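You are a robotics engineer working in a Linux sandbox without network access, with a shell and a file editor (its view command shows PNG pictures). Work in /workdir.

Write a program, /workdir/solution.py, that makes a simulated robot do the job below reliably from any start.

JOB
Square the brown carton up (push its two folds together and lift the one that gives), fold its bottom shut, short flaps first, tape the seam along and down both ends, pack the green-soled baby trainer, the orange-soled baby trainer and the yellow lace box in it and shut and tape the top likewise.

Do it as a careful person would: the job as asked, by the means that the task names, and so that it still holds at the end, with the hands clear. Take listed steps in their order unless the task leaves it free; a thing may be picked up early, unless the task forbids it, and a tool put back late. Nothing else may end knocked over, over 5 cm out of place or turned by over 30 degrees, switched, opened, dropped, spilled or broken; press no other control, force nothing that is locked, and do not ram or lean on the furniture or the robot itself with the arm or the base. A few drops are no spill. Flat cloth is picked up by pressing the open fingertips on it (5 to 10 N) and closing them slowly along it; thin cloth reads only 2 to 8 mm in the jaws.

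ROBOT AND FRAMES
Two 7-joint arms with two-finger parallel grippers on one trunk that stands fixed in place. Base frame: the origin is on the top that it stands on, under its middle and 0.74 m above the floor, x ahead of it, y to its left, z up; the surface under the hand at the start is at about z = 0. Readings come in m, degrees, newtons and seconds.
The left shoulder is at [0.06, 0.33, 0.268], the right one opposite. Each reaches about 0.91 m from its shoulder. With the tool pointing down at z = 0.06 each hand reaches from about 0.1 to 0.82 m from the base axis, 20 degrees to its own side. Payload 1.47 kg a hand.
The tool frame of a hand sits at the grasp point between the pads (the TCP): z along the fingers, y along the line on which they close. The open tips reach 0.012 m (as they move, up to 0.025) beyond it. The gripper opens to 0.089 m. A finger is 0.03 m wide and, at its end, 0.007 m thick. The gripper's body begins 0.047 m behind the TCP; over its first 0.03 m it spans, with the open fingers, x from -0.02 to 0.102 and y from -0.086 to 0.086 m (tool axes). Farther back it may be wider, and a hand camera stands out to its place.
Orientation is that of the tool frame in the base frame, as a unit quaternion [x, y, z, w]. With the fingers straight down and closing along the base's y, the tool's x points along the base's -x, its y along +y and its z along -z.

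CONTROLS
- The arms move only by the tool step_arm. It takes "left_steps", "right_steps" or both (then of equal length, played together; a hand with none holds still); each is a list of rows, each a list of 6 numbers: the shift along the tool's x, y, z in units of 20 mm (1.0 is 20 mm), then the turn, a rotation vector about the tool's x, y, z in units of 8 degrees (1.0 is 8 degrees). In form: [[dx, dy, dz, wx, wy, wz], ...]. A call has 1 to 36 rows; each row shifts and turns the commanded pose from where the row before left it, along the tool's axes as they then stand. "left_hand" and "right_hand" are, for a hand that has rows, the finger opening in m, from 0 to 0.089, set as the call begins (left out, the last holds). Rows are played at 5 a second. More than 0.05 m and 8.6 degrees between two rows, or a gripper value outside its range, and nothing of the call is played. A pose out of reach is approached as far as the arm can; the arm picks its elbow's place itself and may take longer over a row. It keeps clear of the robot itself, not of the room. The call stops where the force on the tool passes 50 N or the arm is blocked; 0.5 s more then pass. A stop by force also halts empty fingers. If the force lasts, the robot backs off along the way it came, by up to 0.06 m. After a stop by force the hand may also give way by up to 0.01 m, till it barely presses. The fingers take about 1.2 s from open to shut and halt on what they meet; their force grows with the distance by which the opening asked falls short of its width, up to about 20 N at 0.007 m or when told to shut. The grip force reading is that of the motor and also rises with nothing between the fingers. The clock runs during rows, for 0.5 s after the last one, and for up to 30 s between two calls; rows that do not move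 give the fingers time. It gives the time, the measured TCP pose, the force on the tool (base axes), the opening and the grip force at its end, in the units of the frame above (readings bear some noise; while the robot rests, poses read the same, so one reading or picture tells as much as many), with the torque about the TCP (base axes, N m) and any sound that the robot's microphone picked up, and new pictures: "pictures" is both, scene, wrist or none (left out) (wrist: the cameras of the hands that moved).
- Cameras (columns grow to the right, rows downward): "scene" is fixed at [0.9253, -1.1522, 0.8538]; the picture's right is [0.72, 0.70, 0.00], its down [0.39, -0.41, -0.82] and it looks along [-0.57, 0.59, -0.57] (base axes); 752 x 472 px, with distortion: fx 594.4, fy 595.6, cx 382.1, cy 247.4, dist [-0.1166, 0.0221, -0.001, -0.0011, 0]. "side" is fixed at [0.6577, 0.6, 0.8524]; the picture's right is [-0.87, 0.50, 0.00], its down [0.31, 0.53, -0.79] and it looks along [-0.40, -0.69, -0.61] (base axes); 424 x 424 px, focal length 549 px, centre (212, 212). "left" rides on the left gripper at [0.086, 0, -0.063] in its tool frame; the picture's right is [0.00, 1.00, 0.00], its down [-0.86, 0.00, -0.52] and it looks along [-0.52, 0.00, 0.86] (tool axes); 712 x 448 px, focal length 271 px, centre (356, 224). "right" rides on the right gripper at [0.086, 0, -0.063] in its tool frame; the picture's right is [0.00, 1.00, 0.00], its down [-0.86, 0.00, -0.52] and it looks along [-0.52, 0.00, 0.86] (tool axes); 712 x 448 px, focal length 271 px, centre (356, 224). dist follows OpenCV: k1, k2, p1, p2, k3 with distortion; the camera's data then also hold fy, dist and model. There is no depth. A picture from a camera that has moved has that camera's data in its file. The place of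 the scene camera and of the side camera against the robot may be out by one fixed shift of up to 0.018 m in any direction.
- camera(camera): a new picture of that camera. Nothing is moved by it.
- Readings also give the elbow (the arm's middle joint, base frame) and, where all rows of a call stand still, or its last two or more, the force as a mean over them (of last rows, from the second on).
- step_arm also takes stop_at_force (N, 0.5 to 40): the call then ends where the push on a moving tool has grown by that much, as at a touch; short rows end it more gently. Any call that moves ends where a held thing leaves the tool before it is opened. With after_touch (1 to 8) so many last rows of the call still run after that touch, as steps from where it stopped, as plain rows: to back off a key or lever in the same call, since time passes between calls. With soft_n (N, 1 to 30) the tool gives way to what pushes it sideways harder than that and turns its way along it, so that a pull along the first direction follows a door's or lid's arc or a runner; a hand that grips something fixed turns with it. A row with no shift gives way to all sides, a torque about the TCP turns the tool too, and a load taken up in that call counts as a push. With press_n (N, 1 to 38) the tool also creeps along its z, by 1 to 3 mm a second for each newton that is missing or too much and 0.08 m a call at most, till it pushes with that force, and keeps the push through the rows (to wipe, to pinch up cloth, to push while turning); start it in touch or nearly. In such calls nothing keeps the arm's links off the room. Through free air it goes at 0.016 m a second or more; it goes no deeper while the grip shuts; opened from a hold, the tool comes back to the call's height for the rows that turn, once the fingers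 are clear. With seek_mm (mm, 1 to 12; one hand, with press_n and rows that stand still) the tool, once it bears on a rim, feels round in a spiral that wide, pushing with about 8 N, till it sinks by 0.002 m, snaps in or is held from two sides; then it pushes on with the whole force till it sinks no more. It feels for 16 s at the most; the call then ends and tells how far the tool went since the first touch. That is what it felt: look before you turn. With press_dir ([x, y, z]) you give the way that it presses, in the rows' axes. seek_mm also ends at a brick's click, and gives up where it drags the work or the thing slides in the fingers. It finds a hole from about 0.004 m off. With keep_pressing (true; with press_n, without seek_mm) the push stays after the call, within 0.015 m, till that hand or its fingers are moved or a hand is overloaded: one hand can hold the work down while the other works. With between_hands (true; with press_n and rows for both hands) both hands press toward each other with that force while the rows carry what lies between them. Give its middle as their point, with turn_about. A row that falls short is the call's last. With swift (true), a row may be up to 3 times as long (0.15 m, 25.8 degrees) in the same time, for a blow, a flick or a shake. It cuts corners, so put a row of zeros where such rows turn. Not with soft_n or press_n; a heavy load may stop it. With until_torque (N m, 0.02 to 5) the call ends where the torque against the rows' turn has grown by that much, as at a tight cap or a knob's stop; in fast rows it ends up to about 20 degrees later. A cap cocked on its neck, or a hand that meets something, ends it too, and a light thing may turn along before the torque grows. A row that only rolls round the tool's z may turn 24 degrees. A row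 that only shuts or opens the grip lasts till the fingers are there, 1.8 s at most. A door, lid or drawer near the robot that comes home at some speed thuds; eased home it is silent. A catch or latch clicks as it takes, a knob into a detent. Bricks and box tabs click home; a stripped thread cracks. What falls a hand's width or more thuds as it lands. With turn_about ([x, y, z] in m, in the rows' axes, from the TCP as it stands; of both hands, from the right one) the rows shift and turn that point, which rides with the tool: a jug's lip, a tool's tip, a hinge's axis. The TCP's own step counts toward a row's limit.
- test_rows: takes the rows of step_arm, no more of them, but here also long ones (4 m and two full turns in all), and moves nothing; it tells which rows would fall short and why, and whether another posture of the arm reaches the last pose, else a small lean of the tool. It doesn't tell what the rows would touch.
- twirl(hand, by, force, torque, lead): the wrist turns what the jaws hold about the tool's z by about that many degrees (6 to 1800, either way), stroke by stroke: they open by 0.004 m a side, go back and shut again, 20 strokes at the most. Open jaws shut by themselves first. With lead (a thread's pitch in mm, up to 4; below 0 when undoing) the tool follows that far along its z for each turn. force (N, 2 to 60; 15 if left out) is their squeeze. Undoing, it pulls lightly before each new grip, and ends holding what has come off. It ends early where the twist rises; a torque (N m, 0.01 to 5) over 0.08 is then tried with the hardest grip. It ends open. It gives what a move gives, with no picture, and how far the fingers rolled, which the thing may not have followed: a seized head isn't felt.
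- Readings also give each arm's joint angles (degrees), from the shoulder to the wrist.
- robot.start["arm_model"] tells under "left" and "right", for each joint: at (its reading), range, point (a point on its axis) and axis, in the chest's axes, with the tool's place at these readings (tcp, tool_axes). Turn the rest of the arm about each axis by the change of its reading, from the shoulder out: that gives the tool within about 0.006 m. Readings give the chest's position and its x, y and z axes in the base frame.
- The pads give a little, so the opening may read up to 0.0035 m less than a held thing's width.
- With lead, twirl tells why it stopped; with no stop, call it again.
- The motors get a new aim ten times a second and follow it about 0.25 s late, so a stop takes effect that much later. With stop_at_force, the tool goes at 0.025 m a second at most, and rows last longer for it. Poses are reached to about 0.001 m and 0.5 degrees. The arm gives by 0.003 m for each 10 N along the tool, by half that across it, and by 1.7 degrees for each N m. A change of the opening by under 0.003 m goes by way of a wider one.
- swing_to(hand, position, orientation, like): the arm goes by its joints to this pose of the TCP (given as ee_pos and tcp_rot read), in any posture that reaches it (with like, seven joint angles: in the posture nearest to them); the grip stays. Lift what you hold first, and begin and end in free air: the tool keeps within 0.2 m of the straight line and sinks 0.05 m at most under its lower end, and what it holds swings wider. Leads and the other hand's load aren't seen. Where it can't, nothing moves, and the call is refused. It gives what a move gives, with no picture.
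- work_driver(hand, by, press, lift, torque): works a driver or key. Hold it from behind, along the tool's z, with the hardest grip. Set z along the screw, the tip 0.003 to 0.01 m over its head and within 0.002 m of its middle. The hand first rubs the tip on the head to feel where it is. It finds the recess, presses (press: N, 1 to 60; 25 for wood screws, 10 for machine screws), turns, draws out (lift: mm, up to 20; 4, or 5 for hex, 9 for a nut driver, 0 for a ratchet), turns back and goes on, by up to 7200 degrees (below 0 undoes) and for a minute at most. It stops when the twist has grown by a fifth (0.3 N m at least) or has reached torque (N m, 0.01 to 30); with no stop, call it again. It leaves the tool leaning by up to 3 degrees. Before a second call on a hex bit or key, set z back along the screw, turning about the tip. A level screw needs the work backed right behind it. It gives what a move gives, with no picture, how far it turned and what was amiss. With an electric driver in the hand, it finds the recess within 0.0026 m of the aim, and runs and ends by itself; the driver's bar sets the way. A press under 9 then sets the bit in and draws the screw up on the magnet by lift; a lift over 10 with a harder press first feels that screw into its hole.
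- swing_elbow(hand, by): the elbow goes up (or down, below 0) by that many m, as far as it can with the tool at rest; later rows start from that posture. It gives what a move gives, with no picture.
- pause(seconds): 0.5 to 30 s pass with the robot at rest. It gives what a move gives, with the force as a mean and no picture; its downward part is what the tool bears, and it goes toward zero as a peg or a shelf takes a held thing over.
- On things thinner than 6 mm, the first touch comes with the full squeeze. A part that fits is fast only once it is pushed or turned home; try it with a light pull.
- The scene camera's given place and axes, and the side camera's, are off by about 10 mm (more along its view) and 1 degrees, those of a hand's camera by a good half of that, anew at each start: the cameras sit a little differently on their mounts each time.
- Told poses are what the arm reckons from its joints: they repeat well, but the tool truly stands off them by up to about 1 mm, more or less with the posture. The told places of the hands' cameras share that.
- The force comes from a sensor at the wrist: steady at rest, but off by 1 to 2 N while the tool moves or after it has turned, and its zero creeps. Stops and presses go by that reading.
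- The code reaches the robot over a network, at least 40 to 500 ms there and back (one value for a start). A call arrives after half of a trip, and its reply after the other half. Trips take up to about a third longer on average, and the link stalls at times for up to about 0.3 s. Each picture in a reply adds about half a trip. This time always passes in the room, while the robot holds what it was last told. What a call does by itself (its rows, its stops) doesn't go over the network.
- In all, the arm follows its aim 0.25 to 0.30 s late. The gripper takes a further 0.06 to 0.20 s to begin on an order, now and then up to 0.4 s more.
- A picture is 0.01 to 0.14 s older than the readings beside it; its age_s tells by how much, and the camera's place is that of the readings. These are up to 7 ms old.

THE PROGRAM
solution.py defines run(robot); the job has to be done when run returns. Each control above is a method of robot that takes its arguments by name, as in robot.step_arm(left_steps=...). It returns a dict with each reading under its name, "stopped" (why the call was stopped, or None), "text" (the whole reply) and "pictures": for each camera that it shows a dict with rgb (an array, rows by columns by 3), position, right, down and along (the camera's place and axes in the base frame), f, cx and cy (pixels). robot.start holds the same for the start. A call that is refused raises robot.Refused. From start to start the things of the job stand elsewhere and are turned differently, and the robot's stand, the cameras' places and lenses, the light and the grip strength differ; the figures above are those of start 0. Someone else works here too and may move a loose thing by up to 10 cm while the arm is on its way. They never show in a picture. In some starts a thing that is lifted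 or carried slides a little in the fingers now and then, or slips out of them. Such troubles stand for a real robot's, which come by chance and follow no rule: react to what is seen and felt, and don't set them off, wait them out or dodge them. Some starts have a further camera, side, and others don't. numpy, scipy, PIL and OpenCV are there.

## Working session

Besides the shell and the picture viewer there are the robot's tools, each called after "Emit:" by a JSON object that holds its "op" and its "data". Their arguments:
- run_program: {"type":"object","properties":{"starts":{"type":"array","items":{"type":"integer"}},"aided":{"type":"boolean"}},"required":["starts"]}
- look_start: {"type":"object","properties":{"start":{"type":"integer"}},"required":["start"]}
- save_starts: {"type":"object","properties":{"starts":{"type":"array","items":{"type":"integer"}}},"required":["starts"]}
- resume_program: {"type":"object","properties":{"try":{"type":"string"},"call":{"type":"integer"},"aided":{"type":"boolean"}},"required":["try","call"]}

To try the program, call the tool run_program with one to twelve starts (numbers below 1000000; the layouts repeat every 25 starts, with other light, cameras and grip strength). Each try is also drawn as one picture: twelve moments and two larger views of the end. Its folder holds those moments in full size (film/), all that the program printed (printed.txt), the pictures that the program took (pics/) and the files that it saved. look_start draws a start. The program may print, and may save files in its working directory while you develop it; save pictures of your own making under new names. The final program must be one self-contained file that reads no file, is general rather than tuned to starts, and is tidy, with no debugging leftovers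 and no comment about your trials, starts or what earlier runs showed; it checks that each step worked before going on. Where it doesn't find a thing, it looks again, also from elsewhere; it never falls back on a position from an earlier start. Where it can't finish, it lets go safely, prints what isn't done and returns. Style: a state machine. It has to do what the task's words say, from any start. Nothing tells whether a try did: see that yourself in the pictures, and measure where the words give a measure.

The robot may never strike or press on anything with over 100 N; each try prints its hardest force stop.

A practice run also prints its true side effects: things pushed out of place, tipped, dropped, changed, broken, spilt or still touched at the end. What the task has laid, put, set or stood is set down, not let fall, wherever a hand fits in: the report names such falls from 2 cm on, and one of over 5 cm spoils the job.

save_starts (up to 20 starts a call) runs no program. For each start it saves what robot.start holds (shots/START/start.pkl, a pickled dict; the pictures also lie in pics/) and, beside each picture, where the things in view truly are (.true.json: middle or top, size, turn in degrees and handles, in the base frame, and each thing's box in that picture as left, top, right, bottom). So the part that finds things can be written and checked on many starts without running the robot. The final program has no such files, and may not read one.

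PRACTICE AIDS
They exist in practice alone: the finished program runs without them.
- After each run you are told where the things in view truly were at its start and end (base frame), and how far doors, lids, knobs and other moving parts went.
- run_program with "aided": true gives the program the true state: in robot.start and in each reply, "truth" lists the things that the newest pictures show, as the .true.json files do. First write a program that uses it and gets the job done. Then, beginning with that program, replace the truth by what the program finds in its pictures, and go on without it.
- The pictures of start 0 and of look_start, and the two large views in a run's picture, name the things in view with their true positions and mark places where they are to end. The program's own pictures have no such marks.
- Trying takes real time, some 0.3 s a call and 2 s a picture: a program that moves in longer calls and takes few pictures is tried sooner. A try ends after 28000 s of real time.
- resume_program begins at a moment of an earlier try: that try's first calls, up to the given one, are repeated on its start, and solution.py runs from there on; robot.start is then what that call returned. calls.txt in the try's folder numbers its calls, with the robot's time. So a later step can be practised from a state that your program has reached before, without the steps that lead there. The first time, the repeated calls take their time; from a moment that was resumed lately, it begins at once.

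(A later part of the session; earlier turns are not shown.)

```bash
cd /workdir && ls && wc -l src/*.py
```

```text
__pycache__
cp
dev
ed.py
fake.py
harvest.py
last
lay.py
lg
mk
mont.py
off.py
par
pics
res
runs
shots
snd
solution.py
src
start0
tmp
vis.py
vt.py
zoom.py
  118 src/a_geom.py
  472 src/b_arm.py
  121 src/c_things.py
  215 src/d1_sight.py
  159 src/d2_eyes.py
  797 src/e_job.py
 1882 total
```

```bash
cd /workdir && sed -n 1,520p src/e_job.py
```

```text
# ---------------------------------------------------------------- poses of the hands

TURNING_SPOT, SQUARING_SPOT, STANDING_SPOT = on_table(0.285, -0.075), on_table(0.232, 0.0), on_table(0.272, -0.035)
BENCH_DEPTH = 0.365
BENCH = [Block(BASE, (0.1, BENCH_DEPTH), (-0.28, 0.125), (0, 1)), Block(BASE, (0.2, 0.26), (-0.31, 0.15), (0, 1))]
GRASP_HEIGHT = {GREEN: 0.044, ORANGE: 0.044, LACES: 0.028}
GRASP_WIDTH = {GREEN: 0.043, ORANGE: 0.043, LACES: 0.039, GUN: 0.022}
GRASP_OPENING = 0.066
GUN_HOLD = shift(GUN_GRIP) @ down(0) @ turn(Y, 60)
TAPE_TAIL = 0.056


def both(way_of):
    return {hand: way_of(hand) for hand in HANDS}


def edge_on(hand, point, tilt, roll=0.0):
    """The hand, leaning out to its own side, with the narrow side of its fingertips at the point."""
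    side = SIDE[hand]
    return shift(point) @ turn(Y, roll) @ turn(X, -side * tilt) @ down(90 * side) @ shift(0.015, 0, -0.023)


def on_long_flap(hand, hinges, angle, radius=0.055, away=0.0, y=-0.005):
    """The shut fingers on the outside of a long flap: the left hand's is the far one."""
    off, side = CARD + away, SIDE[hand]
    x = WIDTH / 2 - radius * sin(angle) + off * cos(angle) + 0.007
    return hinges @ edge_on(hand, (side * x, side * y, 0.014 + radius * cos(angle) + off * sin(angle)), 27, side * 10)


def sheet_way(sheet):
    """The places through which the flat carton goes to the squaring spot. It is turned round clear of the mast."""
    strokes = int(np.ceil(abs(yaw_of(sheet)) / 65))
    yaws = np.linspace(yaw_of(sheet), 0, strokes + 1) if strokes > 1 else ()
    stops = [TURNING_SPOT @ turn(Z, yaw) @ shift(0, WIDTH / 2, 0) for yaw in yaws]
    return [sheet, *(T for T in stops if gap(T, sheet)[0] > 0.025), SQUARING_SPOT]


def gun_lift(back, aside):
    """Poses of the gun, in the frame in which it lay, as it is raised on its nose, which is drawn back and aside."""
    nose = shift(GUN_NOSE)
    angles = np.arange(0, 91, 5)
    way = [shift(-back * share, aside * share ** 2, z) @ nose @ turn(Y, angle) @ inv(nose) for angle, share, z
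           in zip(angles, np.minimum(angles / 45, 1), np.interp(angles, [0, 5, 45, 70, 90], [0, 0.002, 0, 0, 0.008]))]
    return way + [raised(way[-1], 0.08)]


def grasps_of(name, along=None, pitches=(0, 15, -15, 30, -30, 45), headings=(0, 180), leans=(0,)):
    """Poses of the tool in a thing's frame that hold it across its width, the plainest first; by default the firm ones."""
    along = along or [0 if name == LACES else -0.012]
    return [shift(x, 0, GRASP_HEIGHT[name] + 0.02 * abs(sin(lean))) @ turn(X, lean) @ down(heading) @ turn(Y, pitch)
            for lean in leans for pitch in pitches for x in along for heading in headings]


def approach(T):
    """The way down to T. Into the bay between the arms' bases it leads from the front."""
    above, (x, y) = raised(T, 0.1), T[:2, 3]
    entry = [shift(0.22 - x, np.clip(y, -0.14, 0.14) - y, 0.02) @ above] if x < 0.15 and abs(y) < 0.3 else []
    return [*entry, above, T]


def balls_of(name, hold):
    if name == GUN:
        return np.c_[apply(inv(hold), GUN_BALLS[:, :3]), GUN_BALLS[:, 3]]
    along, across, up = EXTENT[name]
    radius = max(across[1], up[1] / 2)
    centres = [(x, 0, up[1] / 2) for x in np.linspace(along[0] + radius, along[1] - radius, 4)]
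    return np.c_[apply(inv(hold), centres), np.full(4, radius)]


class Berth:
    """Where one of the goods goes in the carton, how it has to be held for that, and the yaw at which it waits.

    Between the flaps the hand only fits near the middle, with its camera along the seam. So it leans
    to set a thing down toward one side, and then shoves it on to the wall. shove tells from which x
    to which the fingertips then go, how far the hand leans there, and how wide the fingers spread.
    """

    def __init__(self, name, yaw, x, y, lean, along, pitches, shove=None):
        self.name, self.yaw, self.x, self.y, self.lean, self.shove = name, yaw, x, y, lean, shove
        self.holds = grasps_of(name, [along], pitches, [0], [0])
        if name == LACES:
            self.holds += [turn(Z, 180) @ hold for hold in self.holds]

    def tool(self, carton, hold):
        level = turn(Z, -90 * np.sign(hold[0, 0])) @ hold
        height = 2 * CARD + level[2, 3] * cos(self.lean) + EXTENT[self.name][1][1] * sin(abs(self.lean))
        return carton @ shift(self.x, self.y + level[1, 3], height) @ turn(Y, -self.lean) @ shift(-level[:3, 3]) @ level

    def shoving(self, carton):
        if not self.shove:
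            return []
        first, last, lean, _ = self.shove
        return [carton @ shift(x, 0.047, z) @ turn(Y, -tilt) @ down(-90) @ turn(Y, -5) @ shift(0, 0, -tip_length(0))
                for x, z, tilt in ((first, 0.08, 0), (first, 0.013, 0), (last, 0.013, lean))]


BERTHS = {LACES: Berth(LACES, 0, 0.019, 0.06, 20, 0.018, (-8, 0, -18), shove=(-0.009, 0.027, 14, 0)),
          ORANGE: Berth(ORANGE, 0, -0.019, 0.03, -20, -0.006, (-5, 3, -18), shove=(0.013, 0.006, 0, 0.04)),
          GREEN: Berth(GREEN, 180, 0.003, -0.028, 4, -0.02, (20, 14, 26))}


class Seam:
    """The poses of both hands for taping. The gun is drawn from the carton's left end to its right.

    slip is how far the roller is, in the gun's frame, from where a true hold would have it.
    """

    ASIDE = shift(0.131, -0.036, 0.205) @ down(-97) @ turn(Y, 20)

    def __init__(self, carton, top, slip):
        self.carton, self.top, self.slip = carton, top, slip
        out, over = END + ROLLER_RADIUS, ROLLER_RADIUS
        self.crossing = [self.roller(-0.12, 0.085, 20), self.roller(0.125, 0.085, 10)]
        self.coming = [self.roller(out + 0.02, 0.075, 12), self.roller(out + 0.03, -0.04, 6)]
        self.first_end = [self.roller(out, z, 5) for z in np.linspace(-TAPE_TAIL, -0.012, 4)]
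        self.first_edge = self.roller(out + 0.008, over + 0.01, 8)
        self.along = [self.roller(y, over, np.interp(y, [-0.11, 0.06], [25, 3])) for y in np.linspace(0.104, -0.104, 9)]
        self.last_edge = [self.roller(-0.104, over + 0.018, lean) for lean in range(32, 73, 8)] + [self.roller(-out - 0.01, over + 0.01, 72)]
        self.last_end = [self.roller(-out, z, 72) for z in np.linspace(-0.013, -TAPE_TAIL, 4)]
        self.cut = self.roller(-out - 0.11, 0.01 - TAPE_TAIL, 65)
        self.holding, self.steadying = self.holder(-0.056, -42, 28), self.holder(-0.025, -35, 15)
        self.over_flaps = [raised(self.ASIDE, max(top - 0.11, 0)), raised(self.holder(-0.068, -50, 35), 0.083)]

    def roller(self, y, z, lean):
        """The gun leans along the seam, and at the left end also a little away from the left arm."""
        upright = turn(Y, np.interp(y, [-0.05, 0.06], [0, 3])) @ turn(X, lean) @ turn(Y, 90)
        return self.carton @ shift(0, y, self.top + z) @ upright @ shift(-self.slip - GUN_ROLLER) @ GUN_HOLD

    def holder(self, y, heading, pitch):
        return shift(apply(self.carton, (0, y, self.top))) @ down(heading) @ turn(Y, pitch) @ shift(0.009, 0, -tip_length(OPEN))

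    def rehearsal(self):
        """The ways of both hands through all of the taping."""
        stages = [(raised(self.ASIDE, 0.09), self.crossing[:1]), (self.ASIDE, self.crossing),
                  (self.over_flaps[0], self.crossing[1:]), (self.over_flaps[1], self.crossing[1:] + self.coming),
                  (self.holding, [self.coming[1], self.first_end[0], self.first_end[-1], self.first_edge, self.along[1]]),
                  (raised(self.holding, 0.04), self.along[1:2]), (self.ASIDE, [self.along[1], self.along[-1], self.last_edge[-1]]),
                  (self.steadying, [self.last_edge[-1], self.last_end[-1], self.cut])]
        return {LEFT: [left for left, rights in stages for _ in rights], RIGHT: [T for _, rights in stages for T in rights]}


# ---------------------------------------------------------------- the job

TRIES = 5
RECOVERY = {'back_off': 'free_hands', 'free_hands': 'weigh_up', 'weigh_up': 'give_up', 'look_again': 'back_off'}
TAPING = ('hold_flaps', 'tape_first_end', 'tape_seam', 'tape_last_end', 'check_seam')


class Job:
    """Each state is a method that returns the name of the next state."""

    def __init__(self, robot):
        self.rig = Rig(robot)
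        self.eyes = Eyes(self.rig)
        self.state = 'survey'
        self.home = {}
        self.laid_out, self.packed, self.taped = [], [], []
        self.held, self.slip, self.aside = None, np.zeros(3), 0.0
        self.interrupted = None
        self.failures = collections.Counter()

    def run(self):
        while self.state != 'done':
            state = self.state
            try:
                self.state = self.step()
            except (Trouble, self.rig.robot.Refused) as trouble:
                print(f'{state}: {trouble}')
                self.failures[state] += 1
                if state not in RECOVERY:
                    self.interrupted = state
                self.state = RECOVERY.get(state, 'back_off')
            if state not in RECOVERY and (self.state not in RECOVERY or self.failures[state] % 3 == 0):
                self.rig.dead_ends.clear()

    def step(self):
        return getattr(self, self.state)()

    # after trouble

    def back_off(self):
        rig = self.rig
        low = {hand: T for hand, T in rig.aim.items() if T[2, 3] < 0.3 or len(rig.load[hand])}
        if low:
            rig.move({hand: [shift(0, -0.1 * T[1, 2], 0.13) @ T] for hand, T in low.items()}, step=0.005, stop_at_force=25)
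        return 'free_hands'

    def free_hands(self):
        if self.held and self.still_held():
            name, hand, hold = self.held
            if name == GUN:
                self.lay_gun_down()
            else:
                spots = [self.eyes.places[name], *(spot for _, spot in itertools.islice(self.free_spots(name), 40))]
                self.lay_down(spots[self.rig.choose([approach(spot @ hold) for spot in spots], (), [hand])[2] or 0])
        return 'weigh_up'

    def weigh_up(self):
        hopeless = self.held or max(self.failures.values()) > TRIES
        return 'give_up' if hopeless else 'look_again' if self.home else 'survey'

    def look_again(self):
        self.eyes.survey([name for name in (CARTON, GUN, *GOODS) if name not in self.packed])
        return 'take_gun' if self.interrupted in TAPING else self.interrupted

    def give_up(self):
        steps = {'square the carton up': self.eyes.stance != FLAT, 'shut and tape its bottom': INVERTED in self.taped,
                 **{'pack the ' + name: name in self.packed for name in GOODS}, 'shut and tape its top': UPRIGHT in self.taped}
        print('Not done:', ', '.join(step for step, done in steps.items() if not done) or 'tidy up')
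        return 'done'

    # making room

    def survey(self):
        self.eyes.survey((CARTON, GUN, *GOODS))
        self.home = dict(self.eyes.places)
        return 'clear_bench'

    def bench(self):
        """The room that the work on the carton needs."""
        sheets = fill_in({CARTON: sheet_way(self.eyes.places[CARTON])}, 0.03, 10)[CARTON] if self.eyes.stance == FLAT else []
        return BENCH + [Block(T, *SHEET) for T in sheets]

    def clear_bench(self):
        """Lays the goods in a row beside the bench, the outermost first and the lace box last."""
        places = self.eyes.places
        waiting = [name for name in GOODS if name not in self.laid_out or nearest(self.bench(), footprint(name, places[name])) < 0]
        if not waiting:
            return 'ease_leaflet_back'
        self.set_aside(max(waiting, key=lambda name: (name != LACES, places[name][1, 3])))
        return 'clear_bench'

    def others(self, name):
        return [block for other, group in self.rig.obstacles.items() if other not in (name, 'fence') for block in group]

    def easiest_hold(self, name, place, holds, hands=HANDS):
        """Which hand takes a thing most easily by which of the holds: (cost, hand, hold)."""
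        fingers = finger_balls(GRASP_OPENING)
        holds = [hold for hold in holds if nearest(self.others(name), apply(place @ hold, fingers[:, :3])) > 0.002]
        cost, hand, index = self.rig.choose([approach(place @ hold) for hold in holds], [name], hands)
        return cost, hand, holds[index] if hand else None

    def takings(self, name, holds):
        """The ways to take a thing where it lies, as (cost, hand, hold), the easiest first."""
        found = [self.easiest_hold(name, self.eyes.places[name], [hold], [hand]) for hand in HANDS for hold in holds]
        return sorted((taking for taking in found if taking[1]), key=lambda taking: taking[0])

    def packing_cost(self, name, place):
        """How awkward it will be to take a thing from a place once the carton stands."""
        self.rig.obstacles[UPRIGHT] = carton_blocks(STANDING_SPOT, UPRIGHT)
        cost = self.easiest_hold(name, place, BERTHS[name].holds, [LEFT])[0]
        del self.rig.obstacles[UPRIGHT]
        return cost

    def grasp(self, name, hand, hold, onward=()):
        """Closes the hand on one of the goods, looking on the way down whether it still lies there."""
        rig, eyes = self.rig, self.eyes
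        place = eyes.places[name]
        way = approach(place @ hold)
        rig.grip({hand: GRASP_OPENING})
        rig.ready_alone(hand, [*way, *onward], [name])
        rig.follow({hand: way[:-1]})
        distance, angle = gap(eyes.spot(name, hand), place)
        if distance > 0.015 or angle > 12:
            raise Trouble(f'the {name} is not where it was')
        for height in (0.042, 0):
            rig.follow({hand: [raised(eyes.places[name] @ hold, height)]}, step=0.005, stop_at_force=7)
            if not eyes.lies_still(name, hand):
                raise Trouble(f'the {name} is not where it was')
        self.take_hold(name, hand, hold)

    def pick(self, name, hand, hold):
        self.grasp(name, hand, hold)
        self.rig.follow({hand: approach(self.rig.aim[hand])[::-1]}, step=0.015)
        self.check_hold()

    def take_hold(self, name, hand, hold):
        rig = self.rig
        rig.grip({hand: 0})
        self.held, rig.load[hand] = (name, hand, hold), balls_of(name, hold)
        self.check_hold()
        del rig.obstacles[name]

    def let_go(self, opening):
        hand = self.held[1]
        self.held, self.rig.load[hand] = None, NO_BALLS
        self.rig.grip({hand: opening})

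    def still_held(self):
        name, hand, _ = self.held
        if abs(self.rig.width(hand) / GRASP_WIDTH[name] - 1) > 0.4:
            self.let_go(OPEN)
        return bool(self.held)

    def check_hold(self):
        name = self.held[0]
        if not self.still_held():
            raise Trouble(f'the {name} is not in the hand')

    def is_free(self, name, spot, room):
        return self.eyes.bare(footprint(name, spot, 0.016)) and nearest(self.others(name), footprint(name, spot)) > room

    def free_spots(self, name):
        """Places beside the bench with room all round, the best first, each with the cost of straying from the row."""
        bench, offered = self.bench(), []
        grid = itertools.product(np.arange(0.2, 0.5, 0.01), np.arange(0.1, 0.375, 0.01), range(-180, 180, 15))
        period = 180 if name == LACES else 360
        for cost, x, y, yaw in sorted((((x - 0.315) / 0.05) ** 2 - y / 0.03 + (wrap(yaw, period) / 20) ** 2, x, y, yaw) for x, y, yaw in grid):
            spot = on_table(x, y, BERTHS[name].yaw + yaw)
            if (self.is_free(name, spot, 0.026) and nearest(bench, footprint(name, spot)) > 0.012
                    and all(np.any(np.greater(gap(spot, T), (0.025, 10))) for _, T in offered)):
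                offered.append((cost, spot))
                yield cost - offered[0][0], spot

    def easiest_move(self, name):
        """Which hand best carries a thing by which firm hold to which free spot; None if every way is awkward."""
        takings = [taking for taking in self.takings(name, grasps_of(name)) if taking[0] < 2 * FAIR]
        limit, best = 5 * FAIR, None
        for spot_cost, spot in self.free_spots(name):
            if not takings or takings[0][0] + spot_cost + EASY > limit:
                break
            spot_cost += self.packing_cost(name, spot)
            for cost, hand, hold in takings:
                if cost + spot_cost < limit:
                    cost += spot_cost + self.easiest_hold(name, spot, [hold], [hand])[0]
                    if cost < limit:
                        limit, best = cost, (hand, hold, spot)
        return best

    def set_aside(self, name):
        """Carries one of the goods to a spot from where it is easy to pack, or else drags it out into the open."""
        move = self.easiest_move(name)
        if move:
            hand, hold, spot = move
            self.pick(name, hand, hold)
            self.lay_down(spot)
            self.laid_out.append(name)
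        else:
            self.draw_out(name)

    def draw_out(self, name):
        """Drags a thing away from the nearest arm's base by its far end. On the table a poor hold will do."""
        rig, place = self.rig, self.eyes.places[name]

        def openness(T):
            return min(norm(T[:2, 3] - arm.shoulder[:2]) for arm in rig.arms.values())

        end = max(0.035, -0.035, key=lambda along: openness(place @ shift(along, 0, 0)))
        spots = [shift(length * cos(heading), length * sin(heading), 0) @ place for length in (0.08, 0.15) for heading in range(-90, 91, 15)]
        spots = [spot for spot in spots if openness(spot) > openness(place) + 0.04 and self.is_free(name, spot, 0.012)]
        limit, best = TOO_AWKWARD, None
        for cost, hand, hold in self.takings(name, grasps_of(name, [end], range(-45, 61, 15), leans=(0, 12, -12, 20, -20))):
            leaning = (hold[2, 1] / 0.2) ** 2
            if cost + leaning + EASY < limit:
                cost, found, index = rig.choose([approach(place @ hold) + approach(spot @ hold)[::-1] for spot in spots], [name], [hand], FAIR)
                if found and cost + leaning < limit:
                    limit, best = cost + leaning, (hand, hold, spots[index])
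        if not best:
            raise Trouble(f'no hand gets at the {name}')
        hand, hold, spot = best
        self.grasp(name, hand, hold, approach(spot @ hold)[::-1])
        rig.follow({hand: [spot @ hold]}, step=0.005, stop_at_force=15)
        self.leave_at(spot)

    def lay_down(self, spot):
        rig, (_, hand, hold) = self.rig, self.held
        way = approach(spot @ hold)
        rig.ready_alone(hand, way)
        rig.follow({hand: way[:-1]})
        self.lower(way[-1], 0.05)
        self.leave_at(spot)

    def lower(self, T, leeway):
        """Lowers the held thing till it stands, which it has to with the hand at most the leeway above T."""
        rig, (name, hand, _) = self.rig, self.held
        self.check_hold()
        if rig.move({hand: [raised(T, 0.012)]}, step=0.0055, stop_at_force=10):
            rig.touch(hand, raised(T, -0.006), 2.5)
        if rig.pose(hand)[2, 3] > T[2, 3] + leeway:
            raise Trouble(f'the {name} does not go all the way down')

    def leave_at(self, spot):
        rig, (name, hand, hold) = self.rig, self.held
        way = approach(spot @ hold)
        self.let_go(GRASP_OPENING)
        self.eyes.note(name, spot)
        rig.follow({hand: way[-2:-1]})
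        self.eyes.spot(name, hand)
        rig.follow({hand: way[:1]})

    def slide(self, name, target, holds, opening):
        """Slides a flat-topped thing to the target under the fingertips, set on it as one of the holds says."""
        rig, place = self.rig, self.eyes.places[name]
        rig.grip(both(lambda hand: opening))
        ways = [[raised(place @ hold, 0.07), *(blend(place, target, share) @ hold for share in np.linspace(0, 1, 9))] for hold in holds]
        _, hand, index = rig.choose(ways, [name])
        if not hand:
            raise Trouble(f'no hand gets at the {name}')
        rig.ready_alone(hand, ways[index], [name])
        way = ways[index][1:]
        rig.follow({hand: [raised(way[0], 0.012)]}, step=0.01)
        if not rig.touch(hand, raised(way[0], -0.012), 5):
            raise Trouble(f'the fingers do not meet the {name}')
        way = [raised(T, rig.aim[hand][2, 3] - T[2, 3] - 0.002) for T in way]
        rig.follow({hand: way[:1]}, settle=1)
        rig.follow({hand: way[1:]}, step=0.008, angle=3, settle=1)
        rig.follow({hand: [raised(way[-1], 0.09)]})
        self.eyes.note(name, target)

    def ease_leaflet_back(self):
        """Pushes each end of the leaflet's foot back a little if it reaches onto the bench."""
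        rig, leaflet = self.rig, self.eyes.places.get(LEAFLET)
        foot = np.outer(np.linspace(-0.5, 0.5, 15), Y) * LEAFLET_WIDTH + 0.01 * Z
        if leaflet is None or nearest(BENCH, apply(leaflet, foot)) > 0:
            return 'place_sheet'
        line = min(BENCH_DEPTH, self.home[LEAFLET][0, 3] + 0.03)
        rig.grip(both(lambda hand: 0))
        for x, y, _ in sorted(apply(leaflet, foot[[2, -3]]), key=lambda end: end[0]):
            ways = [[shift(along, y, z) @ turn(Y, -10) @ turn(X, lean) @ down(heading) @ shift(0, 0, -tip_length(0))
                     for along, z in ((x - 0.03, 0.1), (x - 0.03, 0.024), (line + 0.004, 0.024), (line - 0.02, 0.1))]
                    for lean in (0, 30, -30) for heading in (90, -90)]
            _, hand, index = rig.choose(ways, [LEAFLET, CARTON])
            if hand and x < line + 0.01:
                rig.ready_alone(hand, ways[index], [LEAFLET, CARTON])
                rig.follow({hand: ways[index]}, step=0.005, stop_at_force=15)
        self.eyes.note(LEAFLET, on_table(line + 0.001, leaflet[1, 3]))
        return 'place_sheet'

    # squaring up

    def place_sheet(self):
        """Slides the flat carton to where both hands can reach its folds."""
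        sheet = self.eyes.carton()
        distance, angle = gap(sheet, SQUARING_SPOT)
        if distance < 0.008 and angle < 2.5:
            return 'square_up'
        holds = [shift(x, y - WIDTH / 2, HEIGHT[FLAT] + tip_length(OPEN)) @ down(heading)
                 for x, y in ((0, 0), (0, 0.04), (0.02, 0.08), (0.02, 0.12)) for heading in (90, -90)]
        self.slide(CARTON, sheet_way(sheet)[1], holds, OPEN)
        return 'place_sheet'

    def square_up(self):
        """Pushes the folds together, lifts the one that gives, and bends it past square so that it stays."""
        rig = self.rig
        sheet = self.eyes.places[CARTON]

        def frame(angle):
            return sheet @ shift(0, np.interp(angle, [30, 88], [0, -0.07]), 0)

        def stop(angle, away=0.0):
            return frame(angle) @ edge_on(LEFT, (0, LENGTH / 2 + away, np.interp(angle, [35, 88], [0.002, 0.016])),
                                          np.interp(angle, [35, 88], [0, 27]))

        def lifter(angle, away=0.0, press=0.0):
            fold = (0, -LENGTH / 2 - WIDTH * cos(angle) - away, CARD + WIDTH * sin(angle) - press)
            tilt, overlap = np.interp(angle, [10, 60], [10, 20]), np.interp(angle, [10, 60, 80], [0.005, 0.02, 0.026])
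            return (frame(angle) @ shift(fold) @ turn(Y, np.interp(angle, [30, 80], [12, 0])) @ turn(X, tilt) @ down(0)
                    @ shift(0, -OPEN / 2, overlap - tip_length(OPEN)))

        rising = np.arange(10, 89, 6)
        rig.grip({LEFT: 0.03, RIGHT: OPEN})
        rig.ready({LEFT: [raised(stop(2, 0.012), 0.08), stop(2, 0.012)] + [stop(a) for a in rising],
                   RIGHT: [raised(lifter(2, 0.015), 0.08), lifter(2, 0.015)] + [lifter(a) for a in rising]}, [CARTON])
        rig.follow({LEFT: [stop(2, 0.012)], RIGHT: [lifter(2, 0.015)]}, step=0.012, settle=1)
        squeeze = 0.006
        for angle in (2, 2, 2, 2.5, 3, 4, 6, 10):
            rig.follow({LEFT: [stop(angle, -squeeze)], RIGHT: [lifter(angle, -squeeze)]}, step=0.003, settle=3)
            squeeze += np.clip((35 + rig.force(RIGHT)[1]) / 2500, -0.002, 0.005)
        easing = [(angle, -squeeze * max(0, 1 - (angle - 10) / 25)) for angle in rising]
        rig.follow({LEFT: [stop(*k) for k in easing], RIGHT: [lifter(*k) for k in easing]}, step=0.005, settle=1)
        for press in np.arange(0.006, 0.016, 0.0015):
            rig.follow({RIGHT: [lifter(88, 0, press)]}, settle=2)
            if rig.force(RIGHT)[2] > 9:
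                break
        else:
            raise Trouble('the carton did not open')
        rig.follow({LEFT: [raised(stop(88, 0.02), 0.05), raised(stop(88, 0.06), 0.2)]})
        rig.follow({RIGHT: [lifter(angle, 0, press) for angle in range(93, 134, 5)]}, step=0.007, settle=12)
        rig.follow({RIGHT: [lifter(angle, 0, press / 2) for angle in range(128, 87, -5)] + [raised(lifter(88, 0.02), 0.08)]},
                   step=0.015)
        self.eyes.expect(LYING, place=frame(70))
        return 'stand_up'

    def between_hands(self, way_of):
        """Takes the carton between the hands by its ends. way_of tells each hand's way at a distance from the middle."""
        rig = self.rig
        wide, tight = END + 0.018, END - 0.0035
        coming = both(lambda hand: [raised(way_of(hand, wide)[0], 0.07), way_of(hand, wide)[0]])
        leaving = both(lambda hand: [way_of(hand, wide)[-1], raised(way_of(hand, wide + 0.015)[-1], 0.11)])
        rig.grip(both(lambda hand: 0.022))
        rig.ready(both(lambda hand: coming[hand] + way_of(hand, tight) + leaving[hand]), [CARTON])
        rig.follow(coming, settle=2)
        slack = rig.force(LEFT)[1] - rig.force(RIGHT)[1]
        rig.follow(both(lambda hand: way_of(hand, tight)[:1]), step=0.003, settle=3)
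        squeeze = (rig.force(LEFT)[1] - rig.force(RIGHT)[1] - slack) / 2
        if squeeze < 2:
            raise Trouble('the carton is not between the hands')
        tight -= (9 - squeeze) / 3000
        rig.follow(both(lambda hand: way_of(hand, tight)), step=0.01, angle=4, settle=1)
        rig.follow(leaving, step=0.008)

    def centred_carton(self):
        """Measures the standing carton, after sliding it back to its spot if it has strayed."""
        carton = self.eyes.carton()
        distance, angle = gap(carton, STANDING_SPOT)
        if distance < 0.011 and angle < 3.5:
            return carton
        height = HEIGHT[self.eyes.stance] - 0.03
        self.between_hands(lambda hand, reach: [T @ edge_on(hand, (0, SIDE[hand] * reach, height), 12, 15) for T in (carton, STANDING_SPOT)])
        self.eyes.note(CARTON, STANDING_SPOT)
        return self.eyes.carton()

    def tip_over(self, stance, next_stance, pin, drift=BASE):
        """Takes the carton between the hands by its ends and tips it a quarter turn away from the robot.

        pin is where the fingers hold it: how far behind the edge it tips over, and how high. The hands
        turn it in the air till the pin is past that edge, then set the edge down and let it pivot.
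        They allow for the drift that the carton has afterwards, as it settles and is worked on.
```

```bash
cd /workdir && sed -n 520,800p src/e_job.py
```

```text
        They allow for the drift that the carton has afterwards, as it settles and is worked on.
        """
        edge = self.eyes.carton() @ shift(REACH[stance], 0, 0)
        last_edge = STANDING_SPOT @ inv(drift) @ shift(-REACH[next_stance], 0, 0)
        carried = np.degrees(np.arctan2(*pin)) + 14
        first_roll = 46 - carried

        def hold(hand, edge, angle, reach):
            point = apply(turn(Y, angle), (-pin[0], SIDE[hand] * reach, pin[1]))
            return edge @ edge_on(hand, point, 12, np.interp(angle, [0, carried, 90], [first_roll, 46, 25]))

        def tipping(hand, reach):
            stages = np.r_[np.linspace(0, carried, 5), np.linspace(carried, 90, 7)]
            drawn_in = np.r_[0, 0.06, 0.26, 0.6, np.full(5, 0.9), 0.92, 0.96, 1]
            heights = np.r_[np.full(5, 0.008), np.linspace(-0.001, -0.002, 7)]
            return [hold(hand, raised(blend(edge, last_edge, share), z), angle, reach)
                    for angle, share, z in zip(stages, drawn_in, heights)]

        self.between_hands(tipping)
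        self.eyes.expect(next_stance, None if next_stance == ON_SIDE else (0, 0), STANDING_SPOT)

    def stand_up(self):
        self.tip_over(LYING, INVERTED, (0.097, 0.135), on_table(0, 0, 4))
        return 'fold_short_flaps'

    def lay_on_side(self):
        self.tip_over(INVERTED, ON_SIDE, (0.075, 0.138))
        return 'set_upright'

    def set_upright(self):
        self.tip_over(ON_SIDE, UPRIGHT, (0.07, 0.13), on_table(0.008, 0, -3))
        return 'pack'

    def pack(self):
        rig, eyes, hand = self.rig, self.eyes, LEFT
        name = next((name for name in GOODS if name not in self.packed), None)
        if name is None:
            return 'fold_short_flaps'
        berth, carton = BERTHS[name], self.centred_carton()
        cost, _, hold = self.easiest_hold(name, eyes.places[name], berth.holds, [hand])
        if cost > 2 * FAIR:
            self.set_aside(name)
            return 'pack'
        self.pick(name, hand, hold)
        T, shoving = berth.tool(carton, hold), berth.shoving(carton)
        rig.ready({hand: [raised(T, 0.19), T, *shoving]}, [CARTON])
        self.lower(T, 0.013)
        self.let_go(rig.width(hand) + 0.012)
        rig.follow({hand: [raised(T, 0.06)]}, step=0.008)
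        if shoving:
            rig.grip({hand: 0})
            rig.follow({hand: shoving}, step=0.005, angle=3, stop_at_force=10)
            rig.grip({hand: berth.shove[-1]})
            rig.grip({hand: 0})
        rig.follow({hand: [raised(rig.aim[hand], 0.22 - rig.aim[hand][2, 3])]})
        if not eyes.in_carton(name, hand):
            raise Trouble(f'the {name} is not in the carton')
        self.packed.append(name)
        return 'pack'

    def fold_short_flaps(self):
        rig, stance = self.rig, self.eyes.stance
        hinges = raised(self.centred_carton(), HEIGHT[stance] - 2 * CARD)
        tilt, deepest = 25, (155 if stance == INVERTED else 106)

        def pusher(hand, angle, radius=0.062, away=0.0):
            off = CARD + away + max(0, 0.03 * sin(angle - 90 + tilt))
            point = (0, SIDE[hand] * (LENGTH / 2 - radius * sin(angle) + off * cos(angle)), radius * cos(angle) + off * sin(angle))
            return hinges @ edge_on(hand, point, tilt, 5)

        coming = both(lambda hand: [pusher(hand, 0, 0.11, 0.04), pusher(hand, 0, away=0.025)])
        folding = both(lambda hand: [pusher(hand, angle) for angle in np.linspace(0, deepest, 16)])
        leaving = both(lambda hand: [pusher(hand, 90), pusher(hand, 45, away=0.01), pusher(hand, 10, 0.13)])
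        rig.grip(both(lambda hand: 0.02))
        rig.ready(both(lambda hand: coming[hand] + folding[hand] + leaving[hand]), [CARTON])
        rig.follow(coming)
        rig.follow(folding, step=0.007, settle=8)
        rig.follow(leaving, step=0.012)
        self.eyes.expect(stance, (87 if stance == INVERTED else 54, 0))
        return 'fold_long_flaps' if stance == INVERTED else 'pin_short_flaps'

    def pin_short_flaps(self):
        """Over the goods the short flaps do not stay down, so one hand pins them till the far flap is over them."""
        rig = self.rig
        hinges = raised(self.centred_carton(), HEIGHT[UPRIGHT] - CARD)
        pin = hinges @ shift(-0.03, 0, tip_length(OPEN) - 0.028) @ down(180)

        def pusher(angle, radius=0.05, away=0.0):
            return on_long_flap(LEFT, hinges, angle, radius, away, y=0.05)

        coming = [pusher(0, 0.12, 0.02), pusher(0, away=0.02)]
        folding = [pusher(angle) for angle in range(0, 91, 6)]
        rig.grip({LEFT: 0, RIGHT: OPEN})
        rig.ready({LEFT: coming + folding, RIGHT: [raised(pin, 0.12), pin]}, [CARTON])
        rig.follow({LEFT: coming[1:], RIGHT: [pin]}, step=0.005, stop_at_force=20)
        self.bear_down(RIGHT, pin, 12)
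        rig.follow({LEFT: folding}, step=0.007)
        self.bear_down(LEFT, raised(folding[-1], 0.002), 22)
        rig.follow({RIGHT: [raised(pin, 0.13)]}, step=0.012)
        return 'fold_last_flap'

    def fold_last_flap(self):
        """Folds the near flap while the other hand's push on the far one keeps the carton in place."""
        rig = self.rig
        hinges = raised(self.eyes.places[CARTON], HEIGHT[UPRIGHT] - CARD)

        def pusher(angle, radius=0.055, away=0.0):
            return on_long_flap(RIGHT, hinges, angle, radius, away, y=-0.02)

        coming = [pusher(0, 0.12, 0.02), pusher(0, away=0.02)]
        folding = [pusher(angle) for angle in range(0, 91, 6)]
        rig.grip({RIGHT: 0})
        rig.ready({RIGHT: coming + folding}, [CARTON])
        rig.follow({RIGHT: coming})
        rig.follow({RIGHT: folding}, step=0.007, settle=8)
        rig.follow(both(lambda hand: [shift(SIDE[hand] * 0.02, 0, 0.04) @ rig.aim[hand],
                                      shift(SIDE[hand] * 0.03, SIDE[hand] * 0.06, 0.13) @ rig.aim[hand]]), step=0.012)
        self.eyes.expect(self.eyes.stance, (87, 47))
        return 'take_gun'

    def fold_long_flaps(self):
        rig = self.rig
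        hinges = raised(self.centred_carton(), HEIGHT[INVERTED] - CARD)
        coming = both(lambda hand: [shift(0, SIDE[hand] * 0.05, 0) @ on_long_flap(hand, hinges, 0, 0.12, 0.02),
                                    on_long_flap(hand, hinges, 0, 0.1, 0.02), on_long_flap(hand, hinges, 0, away=0.02)])
        folding = both(lambda hand: [on_long_flap(hand, hinges, angle) for angle in range(0, 91, 6)])
        leaving = both(lambda hand: [on_long_flap(hand, hinges, 60), on_long_flap(hand, hinges, 30),
                                     shift(0, SIDE[hand] * 0.08, 0) @ on_long_flap(hand, hinges, 10, 0.13)])
        rig.grip(both(lambda hand: 0))
        rig.ready(both(lambda hand: coming[hand] + folding[hand] + leaving[hand]), [CARTON])
        rig.follow(coming)
        rig.follow(folding, step=0.007, settle=8)
        rig.follow(leaving, step=0.012)
        self.eyes.expect(self.eyes.stance, (87, 47))
        return 'take_gun'

    def easiest_lift(self, place, hold=GUN_HOLD):
        """A way for the right hand, in the frame of the lying gun, that raises it clear of everything."""
        def room(T):
            return nearest(self.others(GUN), apply(place @ T, GUN_BALLS[:, :3]))

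        lifts = [gun_lift(back, aside) for back in (0, 0.1, 0.2, 0.3, 0.4) for aside in (0, -0.06, 0.06)]
        ways = [[raised(hold, 0.09), *(lift @ hold)] for lift in np.array(lifts) if min(map(room, lift)) > min(room(BASE) - 0.005, 0.04)]
        index = self.rig.choose([list(place @ way) for way in ways], [GUN], [RIGHT], FAIR)[2]
        if index is None:
            raise Trouble('the right hand does not get at the tape gun')
        return ways[index]

    def take_gun(self):
        rig, eyes, hand = self.rig, self.eyes, RIGHT
        self.centred_carton()
        rig.grip({hand: 0.055})
        lift = self.easiest_lift(eyes.places[GUN])
        rig.ready_alone(hand, list(eyes.places[GUN] @ lift), [GUN])
        way = eyes.spot(GUN, hand) @ lift
        rig.follow({hand: way[:2]}, step=0.015, settle=1)
        self.take_hold(GUN, hand, GUN_HOLD)
        self.slip, self.aside = np.zeros(3), 0.0
        rig.follow({hand: way[2:]}, settle=2)
        self.check_gun()
        return 'hold_flaps'

    def roll_on(self, way, normal, push, give):
        """Rolls the gun along the way, pushing against the normal; returns how often tape was heard to come off the roll.

        give is the hand's yield in m/N.
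        """
        rig, ahead = self.rig, list(way)
        rig.follow({RIGHT: [shift(normal * 0.012) @ way[0]]}, step=0.012, settle=4)
        rig.sounds.clear()
        unloaded, depth, deepest = rig.force(RIGHT), -0.004, 0.012 + push * give
        while ahead:
            rig.follow({RIGHT: [shift(-normal * depth) @ ahead[0]]}, step=0.004, settle=3)
            lack = push - (rig.force(RIGHT) - unloaded) @ normal
            if len(ahead) < len(way) or lack < 0.1 * push or depth == deepest:
                ahead.pop(0)
            depth = min(depth + 0.7 * lack * give, deepest)
        rig.follow({RIGHT: [shift(normal * max(deepest - depth, 0.01)) @ way[-1]]}, step=0.006)
        return rig.sounds.count('rip')

    def tape(self, way, normal, push, give, rips):
        """Tape only takes with the roller on the seam, so a stroke with too few rips is made again to either side."""
        for aside in self.aside + np.array([0, 0.011, -0.011]):
            if self.roll_on([shift(aside, 0, 0) @ T for T in way], normal, push, give) >= rips:
                self.aside = aside
                return
        raise Trouble('the tape does not take')

    def seam(self):
        return Seam(self.eyes.places[CARTON], HEIGHT[self.eyes.stance], self.slip)

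    def check_gun(self):
        """Measures how far the roller is out of place because the gun has slid or turned in the fingers."""
        self.check_hold()
        hold = self.eyes.in_hand(*self.held)
        if hold is not None:
            self.slip = apply(GUN_HOLD @ inv(hold), GUN_ROLLER) - GUN_ROLLER
        if norm(self.slip) > 0.03:
            raise Trouble('the tape gun sits badly in the fingers')

    def bear_down(self, hand, T, force):
        """Lowers the fingers on what lies at T till they press on it with the force."""
        rig = self.rig
        for height in np.arange(-0.002, -0.024, -0.002):
            rig.follow({hand: [raised(T, height)]}, step=0.005, settle=2)
            if rig.force(hand)[2] > force:
                return
        raise Trouble('the fingers do not meet the carton')

    def hold_flaps(self):
        """Brings the gun to the start of the seam, and holds the long flaps shut with the other hand."""
        rig, seam = self.rig, self.seam()
        rig.grip({LEFT: 0})
        rig.ready(seam.rehearsal(), [CARTON])
        rig.follow({LEFT: [seam.ASIDE]})
        rig.follow({RIGHT: seam.crossing}, step=0.015)
        rig.follow({LEFT: [raised(seam.holding, 0.075)]})
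        rig.follow({RIGHT: seam.coming}, step=0.015, settle=1)
        rig.grip({LEFT: OPEN})
        self.bear_down(LEFT, seam.holding, 26)
        self.check_gun()
        return 'tape_first_end'

    def tape_first_end(self):
        seam = self.seam()
        self.tape(seam.first_end, seam.carton[:3, 1], push=4.7, give=0.0025, rips=2)
        self.rig.follow({RIGHT: [seam.first_edge]}, step=0.008)
        self.tape(seam.along[:2], Z, push=7, give=0.0005, rips=1)
        self.eyes.expect(self.eyes.stance, (90, 90))
        return 'tape_seam'

    def tape_seam(self):
        rig, seam = self.rig, self.seam()
        rig.follow({LEFT: [raised(seam.holding, 0.04)]})
        rig.grip({LEFT: 0})
        rig.follow({LEFT: [seam.ASIDE]})
        self.tape(seam.along[1:], Z, push=7, give=0.0005, rips=9)
        rig.follow({RIGHT: seam.last_edge})
        self.check_hold()
        return 'tape_last_end'

    def tape_last_end(self):
        rig, seam = self.rig, self.seam()
        rig.follow({LEFT: [raised(seam.steadying, 0.03)]})
        rig.grip({LEFT: OPEN})
        self.bear_down(LEFT, seam.steadying, 15)
        self.tape(seam.last_end, -seam.carton[:3, 1], push=4.7, give=0.0012, rips=2)
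        rig.follow({RIGHT: [seam.cut]}, step=0.012)
        rig.follow({LEFT: [raised(seam.steadying, 0.12)]})
        if 'snap' not in rig.sounds:
            raise Trouble('the tape is not cut')
        return 'put_gun_back'

    def lay_gun_down(self):
        rig, hand, place = self.rig, RIGHT, self.eyes.places[GUN]
        way = list(place @ self.easiest_lift(place, shift(-self.slip[0], 0, 0) @ GUN_HOLD))[::-1]
        rig.ready_alone(hand, way)
        self.check_hold()
        rig.follow({hand: way[:-1]}, step=0.015, settle=1)
        self.let_go(0.055)
        self.eyes.note(GUN, place)
        rig.follow({hand: way[-1:]})
        self.eyes.spot(GUN, hand)

    def put_gun_back(self):
        if self.held:
            self.lay_gun_down()
        return 'check_seam'

    def check_seam(self):
        if not self.eyes.seam_taped():
            raise Trouble('the tape does not run along the seam and down both ends')
        self.taped.append(self.eyes.stance)
        return 'lay_on_side' if self.eyes.stance == INVERTED else 'done'


def run(robot):
    Job(robot).run()
```

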